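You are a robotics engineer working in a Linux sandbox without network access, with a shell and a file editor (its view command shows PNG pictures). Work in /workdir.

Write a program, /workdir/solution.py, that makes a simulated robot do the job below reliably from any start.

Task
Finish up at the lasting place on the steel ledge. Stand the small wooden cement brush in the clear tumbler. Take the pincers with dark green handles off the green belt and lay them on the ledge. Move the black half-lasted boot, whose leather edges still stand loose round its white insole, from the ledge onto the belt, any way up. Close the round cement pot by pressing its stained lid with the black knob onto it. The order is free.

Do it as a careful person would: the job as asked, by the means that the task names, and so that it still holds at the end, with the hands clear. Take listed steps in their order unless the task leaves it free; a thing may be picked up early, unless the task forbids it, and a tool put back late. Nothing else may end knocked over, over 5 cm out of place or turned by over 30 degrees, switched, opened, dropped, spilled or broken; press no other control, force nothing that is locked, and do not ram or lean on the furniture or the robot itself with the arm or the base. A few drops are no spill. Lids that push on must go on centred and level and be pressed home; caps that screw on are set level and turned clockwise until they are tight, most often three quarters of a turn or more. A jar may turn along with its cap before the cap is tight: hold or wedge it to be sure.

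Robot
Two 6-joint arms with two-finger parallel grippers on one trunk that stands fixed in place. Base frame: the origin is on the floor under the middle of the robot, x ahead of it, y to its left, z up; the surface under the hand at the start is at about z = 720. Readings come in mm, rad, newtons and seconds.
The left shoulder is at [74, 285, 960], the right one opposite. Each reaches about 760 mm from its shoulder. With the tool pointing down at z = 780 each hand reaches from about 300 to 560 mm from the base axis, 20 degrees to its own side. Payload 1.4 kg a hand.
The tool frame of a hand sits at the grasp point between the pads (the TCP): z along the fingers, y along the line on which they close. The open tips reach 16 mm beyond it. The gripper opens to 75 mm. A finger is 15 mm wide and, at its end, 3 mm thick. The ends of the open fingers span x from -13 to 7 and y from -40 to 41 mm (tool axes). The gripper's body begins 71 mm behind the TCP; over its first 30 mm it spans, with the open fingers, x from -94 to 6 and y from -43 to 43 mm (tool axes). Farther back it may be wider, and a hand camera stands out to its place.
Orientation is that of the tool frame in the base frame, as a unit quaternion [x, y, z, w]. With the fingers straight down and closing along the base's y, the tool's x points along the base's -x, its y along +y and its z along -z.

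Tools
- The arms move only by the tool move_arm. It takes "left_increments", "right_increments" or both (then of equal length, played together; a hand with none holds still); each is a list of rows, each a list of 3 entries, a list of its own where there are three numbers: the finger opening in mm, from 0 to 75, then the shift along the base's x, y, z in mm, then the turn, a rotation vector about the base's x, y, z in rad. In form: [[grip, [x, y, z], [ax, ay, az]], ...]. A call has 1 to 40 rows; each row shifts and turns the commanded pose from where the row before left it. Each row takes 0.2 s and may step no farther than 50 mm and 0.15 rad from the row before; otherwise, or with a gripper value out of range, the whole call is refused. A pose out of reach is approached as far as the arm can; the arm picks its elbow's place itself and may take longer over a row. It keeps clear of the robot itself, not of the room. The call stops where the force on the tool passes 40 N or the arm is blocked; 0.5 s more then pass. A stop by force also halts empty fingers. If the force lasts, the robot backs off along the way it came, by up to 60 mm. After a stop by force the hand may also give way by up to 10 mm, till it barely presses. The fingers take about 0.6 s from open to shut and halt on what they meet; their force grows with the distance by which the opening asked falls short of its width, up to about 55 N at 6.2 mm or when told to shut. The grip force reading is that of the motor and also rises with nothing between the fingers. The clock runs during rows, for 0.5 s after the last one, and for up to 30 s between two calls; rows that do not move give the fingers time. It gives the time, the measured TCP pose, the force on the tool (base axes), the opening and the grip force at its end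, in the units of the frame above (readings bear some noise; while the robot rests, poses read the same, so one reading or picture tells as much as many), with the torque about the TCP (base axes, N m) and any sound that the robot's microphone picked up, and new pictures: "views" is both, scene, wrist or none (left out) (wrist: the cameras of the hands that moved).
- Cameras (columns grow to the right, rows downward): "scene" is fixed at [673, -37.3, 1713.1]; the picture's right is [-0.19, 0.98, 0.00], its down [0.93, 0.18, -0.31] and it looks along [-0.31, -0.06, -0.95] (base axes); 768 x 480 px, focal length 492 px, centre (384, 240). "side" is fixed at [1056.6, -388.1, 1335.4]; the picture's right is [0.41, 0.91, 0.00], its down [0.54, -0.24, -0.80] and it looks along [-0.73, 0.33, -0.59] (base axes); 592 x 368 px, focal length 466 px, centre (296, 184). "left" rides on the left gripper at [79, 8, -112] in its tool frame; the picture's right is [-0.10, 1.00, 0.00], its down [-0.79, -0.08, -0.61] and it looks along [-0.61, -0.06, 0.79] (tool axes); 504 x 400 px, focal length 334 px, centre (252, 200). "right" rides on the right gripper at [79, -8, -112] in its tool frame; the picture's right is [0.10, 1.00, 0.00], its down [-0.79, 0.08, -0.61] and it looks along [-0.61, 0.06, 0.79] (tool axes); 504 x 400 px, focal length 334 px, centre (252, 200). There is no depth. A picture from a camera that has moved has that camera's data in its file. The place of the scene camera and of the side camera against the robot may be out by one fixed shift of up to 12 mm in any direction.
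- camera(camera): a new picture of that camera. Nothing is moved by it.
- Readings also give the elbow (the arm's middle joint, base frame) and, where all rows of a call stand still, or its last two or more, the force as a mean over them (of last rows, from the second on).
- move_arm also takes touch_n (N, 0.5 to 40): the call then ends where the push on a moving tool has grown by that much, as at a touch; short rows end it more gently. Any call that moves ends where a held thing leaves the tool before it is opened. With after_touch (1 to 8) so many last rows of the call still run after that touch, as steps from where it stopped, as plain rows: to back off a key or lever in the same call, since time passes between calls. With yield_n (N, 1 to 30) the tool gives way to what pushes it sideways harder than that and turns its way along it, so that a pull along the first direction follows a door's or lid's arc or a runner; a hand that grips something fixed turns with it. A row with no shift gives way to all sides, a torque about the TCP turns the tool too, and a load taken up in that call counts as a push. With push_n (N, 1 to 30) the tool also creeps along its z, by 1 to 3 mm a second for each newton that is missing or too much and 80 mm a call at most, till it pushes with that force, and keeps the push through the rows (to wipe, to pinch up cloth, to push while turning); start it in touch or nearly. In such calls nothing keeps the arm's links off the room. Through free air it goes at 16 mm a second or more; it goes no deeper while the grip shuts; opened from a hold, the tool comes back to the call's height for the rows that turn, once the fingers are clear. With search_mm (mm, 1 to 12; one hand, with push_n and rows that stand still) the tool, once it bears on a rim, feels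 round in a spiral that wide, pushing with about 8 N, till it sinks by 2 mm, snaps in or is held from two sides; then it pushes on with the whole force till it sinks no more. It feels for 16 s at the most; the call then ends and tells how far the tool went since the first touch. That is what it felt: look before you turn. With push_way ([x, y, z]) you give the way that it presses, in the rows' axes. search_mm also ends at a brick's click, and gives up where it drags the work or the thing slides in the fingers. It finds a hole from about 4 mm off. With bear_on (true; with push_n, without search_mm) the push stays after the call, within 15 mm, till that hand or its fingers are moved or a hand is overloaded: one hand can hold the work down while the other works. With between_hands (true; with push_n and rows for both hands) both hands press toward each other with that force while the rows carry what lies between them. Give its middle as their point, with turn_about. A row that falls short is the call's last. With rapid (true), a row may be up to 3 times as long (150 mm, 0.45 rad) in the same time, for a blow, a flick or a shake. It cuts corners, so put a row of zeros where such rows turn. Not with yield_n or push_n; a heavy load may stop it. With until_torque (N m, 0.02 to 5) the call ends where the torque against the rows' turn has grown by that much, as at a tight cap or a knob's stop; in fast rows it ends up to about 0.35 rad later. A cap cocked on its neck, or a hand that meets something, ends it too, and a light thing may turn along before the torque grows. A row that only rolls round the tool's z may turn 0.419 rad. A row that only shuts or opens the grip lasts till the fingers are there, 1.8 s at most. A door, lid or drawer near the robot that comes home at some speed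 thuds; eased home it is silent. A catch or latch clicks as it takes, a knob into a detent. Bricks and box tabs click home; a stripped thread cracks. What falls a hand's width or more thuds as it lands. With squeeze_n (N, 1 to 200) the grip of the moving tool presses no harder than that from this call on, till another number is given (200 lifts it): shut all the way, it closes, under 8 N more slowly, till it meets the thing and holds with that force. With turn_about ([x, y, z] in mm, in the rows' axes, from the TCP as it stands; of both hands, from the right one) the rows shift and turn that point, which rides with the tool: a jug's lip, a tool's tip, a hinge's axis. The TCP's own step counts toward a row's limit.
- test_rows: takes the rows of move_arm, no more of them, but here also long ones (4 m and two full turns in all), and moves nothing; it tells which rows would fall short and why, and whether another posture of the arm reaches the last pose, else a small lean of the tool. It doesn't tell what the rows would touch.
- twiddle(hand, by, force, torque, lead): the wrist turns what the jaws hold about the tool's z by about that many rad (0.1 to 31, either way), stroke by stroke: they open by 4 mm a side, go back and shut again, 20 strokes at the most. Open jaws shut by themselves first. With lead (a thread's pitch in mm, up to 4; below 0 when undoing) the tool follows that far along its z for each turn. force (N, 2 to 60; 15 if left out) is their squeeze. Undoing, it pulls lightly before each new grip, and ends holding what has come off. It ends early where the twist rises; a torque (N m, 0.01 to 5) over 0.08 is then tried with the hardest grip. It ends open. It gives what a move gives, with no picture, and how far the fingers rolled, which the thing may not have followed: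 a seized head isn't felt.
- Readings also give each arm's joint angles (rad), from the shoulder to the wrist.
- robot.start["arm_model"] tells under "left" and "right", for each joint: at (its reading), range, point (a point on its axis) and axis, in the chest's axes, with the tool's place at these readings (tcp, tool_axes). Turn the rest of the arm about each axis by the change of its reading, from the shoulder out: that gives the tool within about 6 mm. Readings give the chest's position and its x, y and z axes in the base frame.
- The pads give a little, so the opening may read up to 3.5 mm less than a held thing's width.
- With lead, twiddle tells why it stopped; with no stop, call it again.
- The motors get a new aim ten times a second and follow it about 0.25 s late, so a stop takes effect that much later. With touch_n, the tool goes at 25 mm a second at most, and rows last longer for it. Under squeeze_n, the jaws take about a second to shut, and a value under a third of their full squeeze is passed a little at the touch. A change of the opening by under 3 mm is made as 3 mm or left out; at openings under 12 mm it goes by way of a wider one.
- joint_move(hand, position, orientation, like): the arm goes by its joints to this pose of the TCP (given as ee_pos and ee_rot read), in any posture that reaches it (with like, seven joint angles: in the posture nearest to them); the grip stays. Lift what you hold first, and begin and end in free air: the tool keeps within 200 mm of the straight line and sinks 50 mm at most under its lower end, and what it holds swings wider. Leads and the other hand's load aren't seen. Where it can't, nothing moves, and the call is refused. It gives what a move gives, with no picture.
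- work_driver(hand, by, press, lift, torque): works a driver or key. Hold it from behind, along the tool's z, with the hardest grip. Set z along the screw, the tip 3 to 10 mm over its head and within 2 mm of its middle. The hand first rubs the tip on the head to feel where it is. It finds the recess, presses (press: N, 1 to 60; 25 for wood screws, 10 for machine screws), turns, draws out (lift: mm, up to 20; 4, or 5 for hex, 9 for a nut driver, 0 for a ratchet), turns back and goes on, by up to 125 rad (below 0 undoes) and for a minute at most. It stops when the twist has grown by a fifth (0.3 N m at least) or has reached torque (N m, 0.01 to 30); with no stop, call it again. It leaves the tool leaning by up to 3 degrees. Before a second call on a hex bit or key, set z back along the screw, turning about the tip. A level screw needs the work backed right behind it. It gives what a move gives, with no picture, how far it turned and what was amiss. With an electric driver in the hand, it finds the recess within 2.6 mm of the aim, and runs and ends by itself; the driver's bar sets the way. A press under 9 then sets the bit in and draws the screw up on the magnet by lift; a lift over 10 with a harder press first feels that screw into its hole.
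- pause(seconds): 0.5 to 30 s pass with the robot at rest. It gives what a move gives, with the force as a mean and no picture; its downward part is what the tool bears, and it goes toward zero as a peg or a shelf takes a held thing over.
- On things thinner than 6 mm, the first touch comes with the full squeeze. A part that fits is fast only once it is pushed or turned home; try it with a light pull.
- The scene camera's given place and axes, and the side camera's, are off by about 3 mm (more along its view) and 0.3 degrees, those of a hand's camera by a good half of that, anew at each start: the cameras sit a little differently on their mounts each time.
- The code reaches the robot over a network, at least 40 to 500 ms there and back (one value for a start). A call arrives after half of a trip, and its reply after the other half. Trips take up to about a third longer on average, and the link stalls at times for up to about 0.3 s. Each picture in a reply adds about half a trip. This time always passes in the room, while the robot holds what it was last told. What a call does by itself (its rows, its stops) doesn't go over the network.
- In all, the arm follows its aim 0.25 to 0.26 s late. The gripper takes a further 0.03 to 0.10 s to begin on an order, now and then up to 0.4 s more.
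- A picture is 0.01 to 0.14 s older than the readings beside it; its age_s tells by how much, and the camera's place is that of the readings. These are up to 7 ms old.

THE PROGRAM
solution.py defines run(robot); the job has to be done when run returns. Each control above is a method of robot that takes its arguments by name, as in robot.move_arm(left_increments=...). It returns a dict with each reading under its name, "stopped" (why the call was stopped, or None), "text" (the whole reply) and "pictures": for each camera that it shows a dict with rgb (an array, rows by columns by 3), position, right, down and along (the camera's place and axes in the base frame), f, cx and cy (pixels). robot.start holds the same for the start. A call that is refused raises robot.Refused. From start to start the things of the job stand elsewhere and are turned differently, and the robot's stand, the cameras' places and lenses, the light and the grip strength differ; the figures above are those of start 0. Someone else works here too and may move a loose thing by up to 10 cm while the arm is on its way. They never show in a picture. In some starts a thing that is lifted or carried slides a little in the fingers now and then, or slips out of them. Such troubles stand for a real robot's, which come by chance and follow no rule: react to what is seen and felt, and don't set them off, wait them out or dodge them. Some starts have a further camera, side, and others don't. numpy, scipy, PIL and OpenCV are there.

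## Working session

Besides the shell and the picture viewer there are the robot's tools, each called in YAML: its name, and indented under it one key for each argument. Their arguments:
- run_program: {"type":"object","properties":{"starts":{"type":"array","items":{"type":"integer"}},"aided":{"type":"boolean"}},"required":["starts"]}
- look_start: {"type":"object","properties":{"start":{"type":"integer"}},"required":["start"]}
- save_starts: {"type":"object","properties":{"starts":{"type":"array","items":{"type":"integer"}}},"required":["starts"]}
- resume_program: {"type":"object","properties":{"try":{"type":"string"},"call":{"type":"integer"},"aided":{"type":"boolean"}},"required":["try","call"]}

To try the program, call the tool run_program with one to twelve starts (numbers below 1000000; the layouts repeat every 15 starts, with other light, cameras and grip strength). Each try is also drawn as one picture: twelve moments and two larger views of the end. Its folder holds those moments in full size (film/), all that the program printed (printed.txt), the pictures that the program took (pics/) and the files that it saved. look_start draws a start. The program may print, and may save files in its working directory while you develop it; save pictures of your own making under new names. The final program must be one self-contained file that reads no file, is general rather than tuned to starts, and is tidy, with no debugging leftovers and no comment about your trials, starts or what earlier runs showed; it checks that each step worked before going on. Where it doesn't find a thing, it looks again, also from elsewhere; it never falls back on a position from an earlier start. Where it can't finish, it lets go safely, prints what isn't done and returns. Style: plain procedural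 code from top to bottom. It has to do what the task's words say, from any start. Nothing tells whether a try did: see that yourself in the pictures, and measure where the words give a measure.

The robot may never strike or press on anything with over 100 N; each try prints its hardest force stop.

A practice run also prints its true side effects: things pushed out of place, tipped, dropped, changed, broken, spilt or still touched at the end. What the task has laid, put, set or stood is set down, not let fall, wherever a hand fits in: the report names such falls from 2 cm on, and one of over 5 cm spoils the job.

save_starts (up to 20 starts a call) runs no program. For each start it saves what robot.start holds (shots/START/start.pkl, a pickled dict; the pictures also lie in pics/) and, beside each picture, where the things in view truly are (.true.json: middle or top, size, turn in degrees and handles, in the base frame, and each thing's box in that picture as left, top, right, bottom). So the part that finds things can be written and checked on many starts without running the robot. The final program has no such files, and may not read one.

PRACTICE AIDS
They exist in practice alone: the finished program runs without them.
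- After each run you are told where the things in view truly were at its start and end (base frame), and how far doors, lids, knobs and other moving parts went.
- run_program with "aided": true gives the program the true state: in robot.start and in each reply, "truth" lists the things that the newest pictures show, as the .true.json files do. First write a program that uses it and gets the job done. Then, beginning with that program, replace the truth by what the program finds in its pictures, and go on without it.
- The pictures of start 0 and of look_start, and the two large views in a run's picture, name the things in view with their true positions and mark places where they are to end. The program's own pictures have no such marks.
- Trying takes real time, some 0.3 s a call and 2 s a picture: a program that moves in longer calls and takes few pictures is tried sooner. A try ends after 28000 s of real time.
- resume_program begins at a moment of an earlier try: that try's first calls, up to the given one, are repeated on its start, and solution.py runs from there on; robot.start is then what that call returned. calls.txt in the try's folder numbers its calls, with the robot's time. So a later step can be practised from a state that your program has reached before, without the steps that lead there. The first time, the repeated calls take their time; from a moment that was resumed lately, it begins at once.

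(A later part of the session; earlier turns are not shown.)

run_program:
  starts: [101,102,103,115,117]

```text
start 101: the program ran to its end; ended at 480 s after 251 calls; force stops 0; side effects: none; picture: runs/020_start101/film.png
truly, at the start (base frame, mm): cement brush middle [457.0, -360.0, 720.0], turned 0.0 degrees; tea glass top [328.0, 38.0, 732.0], turned -111.0 degrees; lasting pincers middle [597.0, -127.0, 724.0], turned 168.0 degrees; steel ledge top [307.0, 300.0, 720.0], turned 0.0 degrees; half-lasted boot middle [330.0, -231.0, 755.0], turned -89.0 degrees; cement pot middle [296.0, -465.0, 751.0], turned 103.0 degrees; tumbler middle [328.0, 38.0, 766.0], turned -111.0 degrees; outer ball margin of the first open boot middle [247.0, -253.0, 799.0], turned to 72.0 degrees (shut 0.0, open 125.0); outer heel margin of the first open boot middle [246.0, -180.0, 790.0], turned to 72.0 degrees (shut 0.0, open 125.0); inner ball margin of the first open boot middle [241.0, -259.0, 731.0], turned to 72.0 degrees (shut 0.0, open 125.0); inner heel margin of the first open boot middle [241.0, -185.0, 730.0], turned to 72.0 degrees (shut 0.0, open 125.0); lasted boot middle [516.0, 66.0, 749.0], turned 84.0 degrees; cement pot lid middle [510.0, -450.0, 733.0], turned 0.0 degrees; green pincer handle middle [609.0, -104.0, 724.0], turned to 12.9 degrees (shut 0.0, open 32.0)
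truly, at the end (base frame, mm): cement brush middle [338.0, 61.0, 802.0], turned 158.0 degrees; tea glass top [329.0, 39.0, 732.0], turned -110.0 degrees; lasting pincers middle [309.0, -209.0, 728.0], turned -90.0 degrees; steel ledge top [307.0, 300.0, 720.0], turned 0.0 degrees; half-lasted boot middle [585.0, -315.0, 751.0], turned -60.0 degrees; cement pot middle [297.0, -466.0, 751.0], turned 102.0 degrees; green pincer handle middle [300.0, -198.0, 728.0], turned to 0.0 degrees (shut 0.0, open 32.0); outer heel margin of the first open boot middle [487.0, -312.0, 786.0], turned to 71.6 degrees (shut 0.0, open 125.0); inner heel margin of the first open boot middle [485.0, -319.0, 726.0], turned to 70.0 degrees (shut 0.0, open 125.0); tumbler middle [329.0, 39.0, 766.0], turned -110.0 degrees; outer ball margin of the first open boot middle [524.0, -375.0, 795.0], turned to 71.6 degrees (shut 0.0, open 125.0); cement pot lid middle [297.0, -466.0, 792.0], turned -17.0 degrees; inner ball margin of the first open boot middle [522.0, -384.0, 727.0], turned to 72.4 degrees (shut 0.0, open 125.0); lasted boot middle [516.0, 66.0, 749.0], turned 84.0 degrees; flask cap middle [152.0, 672.0, 636.0], turned 0.0 degrees; lasted boot middle [543.0, 588.0, 779.0], turned 2.0 degrees
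truly, parts that move: outer ball margin of the first open boot turns from 0 (shut) to 125 (open) degrees: 72 at the start, 71.6 to 72 on the way, 71.6 at the end; outer heel margin of the first open boot turns from 0 (shut) to 125 (open) degrees: 72 at the start, 71.6 to 72 on the way, 71.6 at the end; inner ball margin of the first open boot turns from 0 (shut) to 125 (open) degrees: 72 at the start, 72 to 72.4 on the way, 72.4 at the end; inner heel margin of the first open boot turns from 0 (shut) to 125 (open) degrees: 72 at the start, 69.7 to 72.1 on the way, 70 at the end; green pincer handle turns from 0 (shut) to 32 (open) degrees: 12.9 at the start, -0 to 12.9 on the way, 0 at the end; start button slides from 0 (shut) to 4 (open) mm: -0 at the start, -0 to -0 on the way, -0 at the end; belt direction switch turns from -40 (shut) to 40 (open) degrees: -40 at the start, -40 to -40 on the way, -40 at the end; stop button slides from 0 (shut) to 4 (open) mm: -0 at the start, -0 to -0 on the way, -0 at the end
Trouble in moving the boot onto the belt: a pose is out of reach
Trouble in moving the boot onto the belt: a pose is out of reach
All done.

start 102: the program ran to its end; ended at 227 s after 120 calls; force stops 0; side effects: none; picture: runs/020_start102/film.png
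truly, at the start (base frame, mm): cement brush middle [507.0, -260.0, 720.0], turned 0.0 degrees; tea glass top [315.0, 220.0, 732.0], turned 62.0 degrees; lasting pincers middle [602.0, -112.0, 724.0], turned 101.0 degrees; steel ledge top [357.0, 400.0, 720.0], turned 0.0 degrees; half-lasted boot middle [380.0, -131.0, 755.0], turned -89.0 degrees; cement pot middle [296.0, -395.0, 751.0], turned -103.0 degrees; outer ball margin of the first open boot middle [297.0, -153.0, 799.0], turned to 72.0 degrees (shut 0.0, open 125.0); outer heel margin of the first open boot middle [296.0, -80.0, 790.0], turned to 72.0 degrees (shut 0.0, open 125.0); tumbler middle [315.0, 220.0, 766.0], turned 62.0 degrees; inner heel margin of the first open boot middle [291.0, -85.0, 730.0], turned to 72.0 degrees (shut 0.0, open 125.0); inner ball margin of the first open boot middle [291.0, -159.0, 731.0], turned to 72.0 degrees (shut 0.0, open 125.0); lasted boot middle [566.0, 166.0, 749.0], turned 84.0 degrees; cement pot lid middle [560.0, -350.0, 733.0], turned 0.0 degrees; green pincer handle middle [628.0, -114.0, 724.0], turned to 12.9 degrees (shut 0.0, open 32.0)
truly, at the end (base frame, mm): cement brush middle [505.0, -260.0, 720.0], turned -2.0 degrees; tea glass top [315.0, 220.0, 732.0], turned 62.0 degrees; lasting pincers middle [602.0, -112.0, 724.0], turned 101.0 degrees; steel ledge top [357.0, 400.0, 720.0], turned 0.0 degrees; half-lasted boot middle [380.0, -131.0, 755.0], turned -89.0 degrees; cement pot middle [296.0, -395.0, 751.0], turned -103.0 degrees; cement pot lid middle [296.0, -395.0, 792.0], turned -16.0 degrees; flask cap middle [202.0, 772.0, 636.0], turned 0.0 degrees; tumbler middle [315.0, 220.0, 766.0], turned 62.0 degrees; start button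 middle [601.0, -667.0, 788.0], slid to -0.0 (shut 0.0, open 4.0); lasted boot middle [576.0, 496.0, 779.0], turned -19.0 degrees
truly, parts that move: outer ball margin of the first open boot turns from 0 (shut) to 125 (open) degrees: 72 at the start, 72 to 72 on the way, 72 at the end; outer heel margin of the first open boot turns from 0 (shut) to 125 (open) degrees: 72 at the start, 72 to 72 on the way, 72 at the end; inner heel margin of the first open boot turns from 0 (shut) to 125 (open) degrees: 72 at the start, 72 to 72 on the way, 72 at the end; inner ball margin of the first open boot turns from 0 (shut) to 125 (open) degrees: 72 at the start, 72 to 72 on the way, 72 at the end; green pincer handle turns from 0 (shut) to 32 (open) degrees: 12.9 at the start, 12.9 to 12.9 on the way, 12.9 at the end; start button slides from 0 (shut) to 4 (open) mm: -0 at the start, -0 to -0 on the way, -0 at the end; belt direction switch turns from -40 (shut) to 40 (open) degrees: -40 at the start, -40 to -40 on the way, -40 at the end; stop button slides from 0 (shut) to 4 (open) mm: -0 at the start, -0 to -0 on the way, -0 at the end
Trouble in moving the boot onto the belt: there is no room for the boot on the belt
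Trouble in moving the boot onto the belt: there is no room for the boot on the belt
Trouble in moving the boot onto the belt: there is no room for the boot on the belt
Trouble in moving the boot onto the belt: there is no room for the boot on the belt
Trouble in laying the pincers on the ledge: the pincers are out of reach
Trouble in laying the pincers on the ledge: the pincers are out of reach
Trouble in laying the pincers on the ledge: the pincers are out of reach
Trouble in laying the pincers on the ledge: the pincers are out of reach
Not done: moving the boot onto the belt; laying the pincers on the ledge

start 103: the program ran to its end; ended at 306 s after 175 calls; force stops 0; side effects: none; picture: runs/020_start103/film.png
truly, at the start (base frame, mm): cement brush middle [457.0, -360.0, 720.0], turned 0.0 degrees; tea glass top [260.0, 109.0, 732.0], turned 24.0 degrees; lasting pincers middle [652.0, -115.0, 724.0], turned 179.0 degrees; steel ledge top [307.0, 300.0, 720.0], turned 0.0 degrees; half-lasted boot middle [330.0, -231.0, 755.0], turned -89.0 degrees; cement pot middle [309.0, -444.0, 751.0], turned -92.0 degrees; tumbler middle [260.0, 109.0, 766.0], turned 24.0 degrees; outer heel margin of the first open boot middle [246.0, -180.0, 790.0], turned to 72.0 degrees (shut 0.0, open 125.0); inner heel margin of the first open boot middle [241.0, -185.0, 730.0], turned to 72.0 degrees (shut 0.0, open 125.0); lasted boot middle [516.0, 66.0, 749.0], turned 84.0 degrees; outer ball margin of the first open boot middle [247.0, -253.0, 799.0], turned to 72.0 degrees (shut 0.0, open 125.0); inner ball margin of the first open boot middle [241.0, -259.0, 731.0], turned to 72.0 degrees (shut 0.0, open 125.0); cement pot lid middle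 [510.0, -450.0, 733.0], turned 0.0 degrees; green pincer handle middle [659.0, -90.0, 724.0], turned to 12.9 degrees (shut 0.0, open 32.0)
truly, at the end (base frame, mm): cement brush middle [269.0, 143.0, 816.0], turned 167.0 degrees; tea glass top [261.0, 111.0, 732.0], turned 25.0 degrees; lasting pincers middle [652.0, -115.0, 724.0], turned 179.0 degrees; steel ledge top [307.0, 300.0, 720.0], turned 0.0 degrees; half-lasted boot middle [559.0, -276.0, 751.0], turned -84.0 degrees; cement pot middle [311.0, -445.0, 751.0], turned -92.0 degrees; cement pot lid middle [311.0, -445.0, 792.0], turned -12.0 degrees; flask cap middle [152.0, 672.0, 636.0], turned 0.0 degrees; lasted boot middle [543.0, 588.0, 779.0], turned 2.0 degrees; outer ball margin of the first open boot middle [479.0, -305.0, 795.0], turned to 71.8 degrees (shut 0.0, open 125.0); lasted boot middle [526.0, 396.0, 779.0], turned -19.0 degrees
truly, parts that move: outer heel margin of the first open boot turns from 0 (shut) to 125 (open) degrees: 72 at the start, 71.8 to 72 on the way, 71.8 at the end; inner heel margin of the first open boot turns from 0 (shut) to 125 (open) degrees: 72 at the start, 71 to 72.1 on the way, 71.2 at the end; outer ball margin of the first open boot turns from 0 (shut) to 125 (open) degrees: 72 at the start, 71.8 to 72 on the way, 71.8 at the end; inner ball margin of the first open boot turns from 0 (shut) to 125 (open) degrees: 72 at the start, 72 to 72 on the way, 72 at the end; green pincer handle turns from 0 (shut) to 32 (open) degrees: 12.9 at the start, 12.9 to 12.9 on the way, 12.9 at the end; start button slides from 0 (shut) to 4 (open) mm: -0 at the start, -0 to -0 on the way, -0 at the end; belt direction switch turns from -40 (shut) to 40 (open) degrees: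 -40 at the start, -40 to -40 on the way, -40 at the end; stop button slides from 0 (shut) to 4 (open) mm: -0 at the start, -0 to -0 on the way, -0 at the end
Trouble in laying the pincers on the ledge: the pincers are out of reach
Trouble in laying the pincers on the ledge: the pincers are out of reach
Trouble in laying the pincers on the ledge: the pincers are out of reach
Trouble in laying the pincers on the ledge: the pincers are out of reach
Not done: laying the pincers on the ledge

start 115: the program ran to its end; ended at 428 s after 255 calls; force stops 0; side effects: none; picture: runs/020_start115/film.png
truly, at the start (base frame, mm): cement brush middle [407.0, -310.0, 720.0], turned 0.0 degrees; tea glass top [279.0, 20.0, 732.0], turned -143.0 degrees; lasting pincers middle [545.0, -136.0, 724.0], turned -168.0 degrees; steel ledge top [257.0, 350.0, 720.0], turned 0.0 degrees; half-lasted boot middle [280.0, -181.0, 755.0], turned -89.0 degrees; cement pot middle [252.0, -406.0, 751.0], turned 42.0 degrees; tumbler middle [279.0, 20.0, 766.0], turned -143.0 degrees; outer heel margin of the first open boot middle [196.0, -130.0, 790.0], turned to 72.0 degrees (shut 0.0, open 125.0); outer ball margin of the first open boot middle [197.0, -203.0, 799.0], turned to 72.0 degrees (shut 0.0, open 125.0); lasted boot middle [466.0, 116.0, 749.0], turned 84.0 degrees; cement pot lid middle [460.0, -400.0, 733.0], turned 0.0 degrees; green pincer handle middle [546.0, -110.0, 724.0], turned to 12.9 degrees (shut 0.0, open 32.0); lasted boot middle [590.0, 192.0, 749.0], turned 102.0 degrees
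truly, at the end (base frame, mm): cement brush middle [294.0, 55.0, 815.0], turned 155.0 degrees; tea glass top [282.0, 25.0, 732.0], turned -145.0 degrees; lasting pincers middle [259.0, 181.0, 728.0], turned -120.0 degrees; steel ledge top [257.0, 350.0, 720.0], turned 0.0 degrees; half-lasted boot middle [288.0, -178.0, 755.0], turned -91.0 degrees; cement pot middle [253.0, -405.0, 751.0], turned 42.0 degrees; green pincer handle middle [256.0, 196.0, 728.0], turned to 0.0 degrees (shut 0.0, open 32.0); tumbler middle [282.0, 25.0, 766.0], turned -145.0 degrees; lasted boot middle [466.0, 116.0, 749.0], turned 84.0 degrees; outer heel margin of the first open boot middle [206.0, -125.0, 790.0], turned to 71.9 degrees (shut 0.0, open 125.0); outer ball margin of the first open boot middle [205.0, -198.0, 799.0], turned to 71.9 degrees (shut 0.0, open 125.0); lasted boot middle [476.0, 446.0, 779.0], turned -19.0 degrees; lasted boot middle [493.0, 638.0, 779.0], turned 2.0 degrees; lasted boot middle [590.0, 192.0, 749.0], turned 102.0 degrees
truly, parts that move: outer heel margin of the first open boot turns from 0 (shut) to 125 (open) degrees: 72 at the start, 71.9 to 72 on the way, 71.9 at the end; outer ball margin of the first open boot turns from 0 (shut) to 125 (open) degrees: 72 at the start, 71.9 to 72 on the way, 71.9 at the end; green pincer handle turns from 0 (shut) to 32 (open) degrees: 12.9 at the start, -0 to 12.9 on the way, 0 at the end; start button slides from 0 (shut) to 4 (open) mm: -0 at the start, -0 to -0 on the way, -0 at the end; belt direction switch turns from -40 (shut) to 40 (open) degrees: -40 at the start, -40 to -40 on the way, -40 at the end
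Trouble in moving the boot onto the belt: the boot is not in the fingers as it should be
Trouble in moving the boot onto the belt: the boot has moved
Trouble in moving the boot onto the belt: the boot is not in the fingers as it should be
Trouble in laying the pincers on the ledge: the pincers is not in the fingers as it should be
Not done: moving the boot onto the belt

start 117: the program ran to its end; ended at 422 s after 183 calls; force stops 0; side effects: none; picture: runs/020_start117/film.png
truly, at the start (base frame, mm): cement brush middle [507.0, -260.0, 720.0], turned 0.0 degrees; tea glass top [315.0, 220.0, 732.0], turned 62.0 degrees; lasting pincers middle [602.0, -112.0, 724.0], turned 101.0 degrees; steel ledge top [357.0, 400.0, 720.0], turned 0.0 degrees; half-lasted boot middle [380.0, -131.0, 755.0], turned -89.0 degrees; cement pot middle [296.0, -395.0, 751.0], turned -103.0 degrees; outer ball margin of the first open boot middle [297.0, -153.0, 799.0], turned to 72.0 degrees (shut 0.0, open 125.0); outer heel margin of the first open boot middle [296.0, -80.0, 790.0], turned to 72.0 degrees (shut 0.0, open 125.0); tumbler middle [315.0, 220.0, 766.0], turned 62.0 degrees; inner ball margin of the first open boot middle [291.0, -159.0, 731.0], turned to 72.0 degrees (shut 0.0, open 125.0); inner heel margin of the first open boot middle [291.0, -85.0, 730.0], turned to 72.0 degrees (shut 0.0, open 125.0); lasted boot middle [566.0, 166.0, 749.0], turned 84.0 degrees; cement pot lid middle [560.0, -350.0, 733.0], turned 0.0 degrees; green pincer handle middle [628.0, -114.0, 724.0], turned to 12.9 degrees (shut 0.0, open 32.0)
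truly, at the end (base frame, mm): cement brush middle [331.0, 262.0, 816.0], turned 169.0 degrees; tea glass top [320.0, 232.0, 732.0], turned 64.0 degrees; lasting pincers middle [602.0, -112.0, 724.0], turned 101.0 degrees; steel ledge top [357.0, 400.0, 720.0], turned 0.0 degrees; half-lasted boot middle [380.0, -131.0, 755.0], turned -89.0 degrees; cement pot middle [295.0, -395.0, 751.0], turned -103.0 degrees; cement pot lid middle [295.0, -395.0, 792.0], turned -16.0 degrees; tumbler middle [320.0, 232.0, 766.0], turned 64.0 degrees; lasted boot middle [576.0, 496.0, 779.0], turned -19.0 degrees
truly, parts that move: outer ball margin of the first open boot turns from 0 (shut) to 125 (open) degrees: 72 at the start, 72 to 72 on the way, 72 at the end; outer heel margin of the first open boot turns from 0 (shut) to 125 (open) degrees: 72 at the start, 72 to 72 on the way, 72 at the end; inner ball margin of the first open boot turns from 0 (shut) to 125 (open) degrees: 72 at the start, 72 to 72 on the way, 72 at the end; inner heel margin of the first open boot turns from 0 (shut) to 125 (open) degrees: 72 at the start, 72 to 72 on the way, 72 at the end; green pincer handle turns from 0 (shut) to 32 (open) degrees: 12.9 at the start, 12.9 to 12.9 on the way, 12.9 at the end; start button slides from 0 (shut) to 4 (open) mm: -0 at the start, -0 to -0 on the way, -0 at the end; belt direction switch turns from -40 (shut) to 40 (open) degrees: -40 at the start, -40 to -40 on the way, -40 at the end; line lamp switch turns from -12 (shut) to 12 (open) degrees: 12 at the start, 12 to 12 on the way, 12 at the end
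Trouble in moving the boot onto the belt: the pincers has moved
Trouble in moving the boot onto the belt: the pincers has moved
Trouble in moving the boot onto the belt: the pincers has moved
Trouble in moving the boot onto the belt: the pincers has moved
Trouble in laying the pincers on the ledge: the pincers has moved
Trouble in laying the pincers on the ledge: the pincers has moved
Trouble in laying the pincers on the ledge: the pincers has moved
Trouble in laying the pincers on the ledge: the pincers has moved
Not done: moving the boot onto the belt; laying the pincers on the ledge
```

```bash
cd /workdir/dev && ls && wc -l p*.py && cat nt.sh && sh nt.sh 020 102 117 | cut -c1-220 | head -150
```

```text
cl.py
dbg.py
ed.py
jl.py
mk.sh
mkdata.py
mks.py
nt.sh
off.py
old
p1_core.py
p2_calib.py
p3_see.py
p4_plan.py
p5_task.py
p6_jobs.py
sh.py
t1.py
t10.py
t11.py
t12.py
t13.py
t14.py
t15.py
t16.py
t17.py
t2.py
t3.py
t4.py
t5.py
t6.py
t7.py
t8.py
t9.py
t_plan.py
t_scene.py
x_body.py
x_cal.py
x_lid.py
x_s.py
  253 p1_core.py
  183 p2_calib.py
  191 p3_see.py
  116 p4_plan.py
  349 p5_task.py
  374 p6_jobs.py
 1466 total
# usage: sh nt.sh RUNNO start... : short notes
n=$1; shift
for s in "$@"; do echo "== $s"; cut -c1-135 /workdir/runs/${n}_start$s/notes.txt | sed 's/ w[0-9.]* s[0-9]//;s/ p\[[^]]*\]//' | awk '/survey/{print "\n"$0;next}{printf "%s; ",$0}' | grep -v '^$'; done
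== 102
38 t66.3 survey lid[556, -342]0.88 pot[288, -387]0.71 tum[313, 231]0.76 bru[294, 231]0.72 pin[603, -108]0.72 boo[313, -200]0.81
41 check pot [4.5 1.5] 0.79/1.00; 44 check lid [ 1.5 -1.5] 0.96/1.00; 47 check lid [1.5 0. ] 0.74/0.86; 64 rim [-0.7 -0.3  0. ] 0.32 F1; 71 over F-2; 80 contact F9; 85 pressed F27; 91 lid lean 1.0 0.87; 
94 t149.4 survey lid[297, -382]0.58 pot[297, -382]0.58 tum[313, 231]0.76 bru[295, 236]0.71 pin[603, -108]0.72 boo[312, -201]0.81
98 t159.6 survey lid[297, -382]0.57 pot[297, -382]0.57 tum[313, 231]0.76 bru[295, 236]0.71 pin[603, -108]0.72 boo[312, -201]0.81
101 t168.9 survey lid[297, -382]0.58 pot[297, -382]0.58 tum[313, 231]0.75 bru[294, 231]0.72 pin[603, -108]0.72 boo[312, -201]0.81
104 t178.1 survey lid[297, -382]0.57 pot[297, -382]0.57 tum[313, 231]0.76 bru[294, 231]0.72 pin[603, -108]0.72 boo[313, -200]0.81
107 t187.3 survey lid[297, -382]0.58 pot[297, -382]0.58 tum[313, 231]0.76 bru[295, 236]0.71 pin[603, -108]0.72 boo[312, -201]0.81
110 t196.5 survey lid[297, -382]0.58 pot[297, -382]0.58 tum[313, 231]0.76 bru[294, 231]0.72 pin[603, -108]0.72 boo[313, -200]0.81
114 t207.4 survey lid[297, -382]0.57 pot[297, -382]0.57 tum[313, 231]0.76 bru[295, 236]0.71 pin[603, -108]0.72 boo[313, -200]0.81
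117 t217.0 survey lid[298, -381]0.58 pot[298, -381]0.58 tum[313, 231]0.76 bru[294, 231]0.72 pin[603, -108]0.71 boo[313, -200]0.81
120 t226.6 survey lid[297, -382]0.58 pot[297, -382]0.58 tum[313, 231]0.76 bru[295, 236]0.71 pin[603, -108]0.72 boo[313, -200]0.81
== 117
38 t69.0 survey lid[561, -351]0.93 pot[296, -399]0.80 tum[315, 220]0.81 bru[508, -262]0.46 pin[609, -119]0.62 boo[317, -209]0.83
41 check pot [1.5 3. ] 0.78/1.00; 44 check lid [ 1.5 -3. ] 0.97/1.00; 47 check lid [1.5 0. ] 0.75/0.85; 63 rim [-0.5 -0.2  0. ] 0.39 F-1; 65 over F2; 73 contact F8; 79 pressed F28; 85 lid lean 0.8 0.84; 
88 t150.0 survey lid[299, -390]0.64 pot[299, -390]0.64 tum[317, 220]0.81 bru[506, -262]0.54 pin[609, -119]0.62 boo[317, -209]0.83
91 check tumbler [ 7.5 13.5] 0.90/1.00; 94 check brush [ 0. -1.] 0.35/0.47; 99 check brush [0. 1.] 0.35/0.50; 109 scene [1.5 0.  0. ] 0.53 F1; 119 lag 6.8 F2; 123 stood 1.00 8 F0; 
127 t227.9 survey lid[299, -390]0.65 pot[299, -390]0.65 tum[321, 234]0.77 bru[329, 252]0.99 pin[609, -119]0.62 boo[317, -209]0.83
130 check pincers [ 2.1 20.2] 0.09/0.10; 
134 t253.1 survey lid[299, -390]0.65 pot[299, -390]0.65 tum[321, 234]0.77 bru[329, 252]0.99 pin[609, -119]0.62 boo[317, -209]0.83
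137 check pincers [ 0.2 21.2] 0.09/0.09; 
141 t278.6 survey lid[299, -390]0.65 pot[299, -390]0.65 tum[321, 234]0.77 bru[329, 252]0.99 pin[609, -119]0.62 boo[317, -209]0.83
144 check pincers [ 2.3 20.2] 0.09/0.09; 
148 t303.8 survey lid[299, -390]0.66 pot[299, -390]0.66 tum[321, 234]0.77 bru[329, 252]1.00 pin[609, -119]0.62 boo[317, -209]0.83
151 check pincers [ 2.3 20.2] 0.09/0.09; 
155 t328.2 survey lid[299, -390]0.66 pot[299, -390]0.66 tum[321, 234]0.77 bru[329, 252]0.99 pin[609, -119]0.62 boo[317, -209]0.83
158 check pincers [ 2.3 20.2] 0.09/0.09; 
162 t351.7 survey lid[299, -390]0.66 pot[299, -390]0.66 tum[321, 234]0.77 bru[329, 252]0.99 pin[609, -119]0.62 boo[317, -209]0.83
165 check pincers [ 1.2 20.2] 0.09/0.10; 
169 t375.0 survey lid[299, -390]0.66 pot[299, -390]0.66 tum[321, 234]0.77 bru[329, 252]0.99 pin[609, -119]0.62 boo[317, -209]0.83
172 check pincers [ 0.3 21.2] 0.09/0.09; 
176 t398.0 survey lid[299, -390]0.65 pot[299, -390]0.65 tum[321, 234]0.77 bru[329, 252]0.99 pin[609, -119]0.62 boo[317, -209]0.83
179 check pincers [ 2.4 20.3] 0.09/0.09; 
183 t420.9 survey lid[299, -390]0.65 pot[299, -390]0.65 tum[321, 234]0.77 bru[329, 252]0.99 pin[609, -119]0.62 boo[317, -209]0.83
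```

```bash
cd /workdir/dev && cat p1_core.py
```

```text
from itertools import product

import cv2
import numpy as np
from scipy.optimize import least_squares, minimize
from scipy.spatial.transform import Rotation

BELT_Z = 716.0
LEDGE_Z = 720.0
LEDGE_WIDTH = 223.0
POT_RIM_Z = 782.0
TUMBLER_RIM_Z = 812.0
TUMBLER_FLOOR_Z = 732.0
TRIES = 6
UP = np.array([0.0, 0.0, 1.0])
DOWN = np.diag([-1.0, 1.0, -1.0])
JOINTS = [0, 1, 3, 4, 5, 6]
# Likely size of an arm's errors: joint zeros, tool turn, tool shift, base shift, sag of three joints, give at a stretch.
ERROR_SPREAD = np.r_[np.radians([0.7, 1, 2, 5, 2, 3]), np.radians([0.3] * 3), [2] * 3, [15] * 3,
                     np.radians([1, 1.5, 2]), 4, 6]

# Outlines from above, in mm: (stuff, stroke width or 0 for a polygon, points).
# The brush's x runs to its bristles, the boot's to its toe, the pincers' from their balance point to their jaws.
BRUSH = [("wood", 0, [(-85, -4.5), (37, -4.5), (37, 4.5), (-85, 4.5)]),
         ("steel", 0, [(37, -8), (57, -8), (57, 8), (37, 8)]),
         ("wood", 0, [(57, -9), (85, -9), (85, 9), (57, 9)])]
BOOT = [("bulk", 0, [(44, 0), (37, -14), (0, -19), (-198, -19), (-203, 10), (-191, 70), (-191, 124), (-76, 124),
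                      (-82, 85), (-76, 62), (-62, 48), (-38, 33), (-10, 23), (33, 15)]),
        ("steel", 0, [(-12, -18), (-20, -38), (-168, -38), (-175, -18)])]


def pincers_shape(spread, flip):
    """The pincers with their handles spread by an angle; flip -1 turns them over."""
    parts = [("steel", 6, 1, [(-10, -5), (-55, -15)]), ("solid", 10, 1, [(-60, -16), (-108, -22), (-162, -21)]),
             ("steel", 9, 1, [(-168, -21), (-184, -20)]),
             ("steel", 6, -1, [(-10, 5), (-55, 15)]), ("solid", 10, -1, [(-60, 16), (-106, 21), (-158, 21)]),
             ("steel", 22, 0, [(0, 0), (22, 0)]), ("steel", 20, 0, [(26, -2), (44, -14)]),
             ("steel", 0, 0, [(-1, -12), (18, -15), (15, -37), (-4, -34)])]
    shape = []
    for stuff, width, side, points in parts:
        c, s = np.cos(side * spread / 2), np.sin(side * spread / 2)
        shape.append((stuff, width, np.array(points) @ [[c, s], [-s, c]] * [1, flip] + [62, 0]))
    return shape


SHAPES = {"brush": [BRUSH], "boot": [BOOT],
          "pincers": [pincers_shape(spread, flip) for spread in (0.0, 0.23) for flip in (1, -1)]}
RING_RADIUS = {"lid": 45.8, "pot": 40.5, "tumbler": 38.8}
POT_EDGES = [(38.8, 1), (41.6, 0)]
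LID_EDGES = [(46.0, 0)]
LID_HEIGHT = 12.0  # of its flat top; the knob's head is centred KNOB_HEIGHT above that
KNOB_HEIGHT = 17.0
LID_SINK = 7.0  # how far its skirt goes down over the pot
# How high over the bench the point lies that stands for a thing's place.
PLACE_HEIGHT = {"lid": LID_HEIGHT, "brush": 4.5, "pincers": 10.0, "boot": 40.0}
# From how far back along the fingers a thing is looked at, twice, before it is taken.
STANDOFFS = {"lid": (90, 35), "brush": (90, 35), "pincers": (90, 35), "boot": (125, 70)}
# The least and the most of a ring's inside that each kind of stuff may cover.
ENCLOSED = {"lid": {"wood": (0.1, 0.7), "black": (0.0, 0.4)}, "pot": {"black": (0.7, 1.0)},
            "tumbler": {"wood": (0.0, 0.35), "black": (0.0, 0.75)}}


# ---------------------------------------------------------------- geometry

def turn(vector):
    return cv2.Rodrigues(np.array(vector, float))[0]


def turn_of(matrix):
    return Rotation.from_matrix(matrix).as_rotvec()


def about_z(angle):
    return turn([0.0, 0.0, angle])


def heading(angle):
    return np.array([np.cos(angle), np.sin(angle), 0.0])


def wrap(angle):
    return (angle + np.pi) % (2 * np.pi) - np.pi


def attitude(yaw, out=0.0, side=0.0, roll=0.0):
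    """Tool pointing down, rolled, then leaning to the left of and out along the heading yaw."""
    return about_z(yaw) @ turn([0, -out, 0]) @ turn([side, 0, 0]) @ about_z(roll) @ DOWN


# ---------------------------------------------------------------- arm model

def make_arm(start, hand):
    model = start["arm_model"][hand]
    chest = np.array(start["chest position"])
    axes = np.array(model["axis"], float)[JOINTS]
    arm = {"hand": hand,
           "at": np.array(model["at"])[JOINTS],
           "range": np.array(model["range"])[JOINTS],
           "points": np.array(model["point"])[JOINTS] + chest,
           "axes": axes / np.linalg.norm(axes, axis=1)[:, None],
           "tcp": np.array(model["tcp"]) + chest,
           "tool": Rotation.from_matrix(np.array(model["tool_axes"]).T).as_matrix(),
           "error": np.zeros(len(ERROR_SPREAD)), "sightings": [], "grip": 75.0, "load": np.zeros((0, 3)),
           "snaps": 0, "adrift": False}
    take_readings(arm, start)
    arm["aim"] = arm["read"]
    return arm


def forward(arm, q, error=None):
    """TCP, tool axes, joint points and joint axes: as read, or with the errors as they truly are."""
    rot, shift, points, axes = np.eye(3), np.zeros(3), [], []
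    if error is not None:
        lean = np.cumsum(q[1:4])
        levers = np.array([0.66, 0.63, 0.35]) * np.sin(lean - [0, 0.24, 0])
        q, shift = q + error[:6], error[12:15]
        q[1:4] += error[15:18] * np.cumsum(levers[::-1])[::-1]
    for point, axis, angle in zip(arm["points"], arm["axes"], q - arm["at"]):
        points.append(rot @ point + shift)
        axes.append(rot @ axis)
        step = turn(axis * angle)
        shift = shift + rot @ (point - step @ point)
        rot = rot @ step
    tcp, tool = rot @ arm["tcp"] + shift, rot @ arm["tool"]
    if error is not None:
        give = (heading(q[0]) * (error[18] - 150 * error[3]) + UP * error[19]) * np.exp((0.5 - q[2]) / 0.45)
        tcp, tool = tcp + tool @ error[9:12] + give, tool @ turn(error[6:9])
    return tcp, tool, np.array(points), np.array(axes)


def inverse(arm, p, rot, q, error, margin=0.04):
    """Joint angles near q that reach the pose, or None."""
    low, high = arm["range"][:, 0] + margin, arm["range"][:, 1] - margin
    low[2], high[2] = 0.33 + 2.5 * margin, 2.68 - margin  # the elbow neither stretches nor folds all the way
    last = np.inf
    for i in range(40):
        p_now, rot_now, points, axes = forward(arm, q, error)
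        miss = np.r_[p - p_now, 200 * cv2.Rodrigues(rot @ rot_now.T)[0].ravel()]
        size = np.linalg.norm(miss)
        if size < 0.05:
            return q
        if i > 6 and size > 0.98 * last:
            break
        last = size
        jac = np.c_[np.cross(axes, p_now - points), 200 * axes].T
        step = np.linalg.solve(jac.T @ jac + 10 * np.eye(6), jac.T @ miss)
        q = np.clip(q + step * min(1.0, 0.5 / np.abs(step).max()), low, high)
    return None


def bearing_of(arm, point):
    """The direction in which a point lies from the arm's foot."""
    return np.arctan2(*(point - arm["points"][0])[1::-1])


def reach(arm, p, rot, margin=0.1):
    """Joint angles for a true pose, in the elbow-up posture, or None."""
    swing = bearing_of(arm, p - 240 * rot[:, 2] - 44 * rot[:, 0]) * arm["axes"][0, 2]
    return inverse(arm, np.array(p, float), rot, np.array([swing, 0.6, 1.5, 0.8, 1.57, 0.0]), arm["error"], margin)


def take_readings(arm, reply):
    hand = arm["hand"]
    arm["read"] = (np.array(reply[hand + "_ee_pos"]), Rotation.from_quat(reply[hand + "_ee_rot"]).as_matrix())
    rough = np.array(reply[hand + "_joint angles"])[JOINTS]
    fine = inverse(arm, *arm["read"], rough, None, -0.1)
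    arm["q"] = rough if fine is None else fine
    arm["width"] = reply[hand + "_width"]
    arm["force"] = np.array(reply[hand + "_contact_force"])
    arm["snaps"] += "snap" in str(reply.get("heard"))


def where(arm):
    """The true TCP and tool axes."""
    return forward(arm, arm["q"], arm["error"])[:2]


# ---------------------------------------------------------------- moving

class Trouble(Exception):
    """A step cannot go on as planned."""


def play(robot, arm, poses, may_stop=False, **options):
    """Run the commanded pose through the given poses (in the readings' terms), one a row."""
    rows, (p, rot) = [], arm["aim"]
    for p_next, rot_next in poses:
        shift, twist = p_next - p, turn_of(rot_next @ rot.T)
        parts = int(max(np.linalg.norm(shift) / 48, np.linalg.norm(twist) / 0.145)) + 1
        rows += [[float(arm["grip"]), (shift / parts).tolist(), (twist / parts).tolist()]] * parts
        p, rot = p_next, rot_next
    for first in range(0, len(rows), 40):
        reply = robot.move_arm(**{arm["hand"] + "_increments": rows[first:first + 40]}, **options)
        take_readings(arm, reply)
        if reply["stopped"]:
            break
    astray = np.linalg.norm(p - arm["read"][0]) > 60 or np.linalg.norm(turn_of(rot @ arm["read"][1].T)) > 0.2
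    arm["aim"] = arm["read"] if reply["stopped"] or astray else (p, rot)
    arm["adrift"] = not reply["stopped"] and (astray or arm["adrift"])
    if reply["stopped"] and not may_stop:
        raise Trouble("the arm stopped: " + str(reply["stopped"]))
    return reply


def line(arm, q, p, rot, step):
    """Joint angles along the straight way from q to a true pose, or None."""
    p0, rot0 = forward(arm, q, arm["error"])[:2]
    twist = turn_of(rot @ rot0.T)
    count = int(max(np.linalg.norm(p - p0), 280 * np.linalg.norm(twist)) / step) + 1
    path = []
    for share in np.arange(1, count + 1) / count:
        q = inverse(arm, p0 + share * (p - p0), turn(share * twist) @ rot0, q, arm["error"])
        if q is None:
            return None
        path.append(q)
    return path


def follow(robot, arm, path, keep_lead=False, **options):
    """Move through joint angles; keep_lead keeps the command's present lead over the reading."""
    lead, lead_rot = np.zeros(3), np.eye(3)
    if keep_lead:
        lead, lead_rot = arm["aim"][0] - arm["read"][0], arm["aim"][1] @ arm["read"][1].T
    poses = [forward(arm, q)[:2] for q in path]
    return play(robot, arm, [(p + lead, lead_rot @ rot) for p, rot in poses], **options)


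def go(robot, arm, p, rot, step=15.0, keep_lead=True, **options):
    """Move straight to a true pose."""
    path = line(arm, arm["q"], np.array(p, float), rot, step)
    if path is None:
        raise Trouble("a pose is out of reach")
    return follow(robot, arm, path, keep_lead, **options)


def settle(robot, arm, p, rot, within=1.0, tries=5):
    """In free air, work the joints' friction off until the tool rests at the pose."""
    for _ in range(tries):
        p_now, rot_now = where(arm)
        if np.linalg.norm(p - p_now) < within and np.linalg.norm(turn_of(rot @ rot_now.T)) < 0.012 * within:
            break
        go(robot, arm, p, rot)


def nudge(robot, arm, shift, rows=3, **options):
    """Shift the command, whether or not the tool can follow."""
    p, rot = arm["aim"]
    return play(robot, arm, [(p + np.multiply(shift, row / rows), rot) for row in range(1, rows + 1)], **options)


def grip(robot, arm, opening, rows=4):
    arm["grip"] = opening
    play(robot, arm, [arm["aim"]] * rows, may_stop=True)
```

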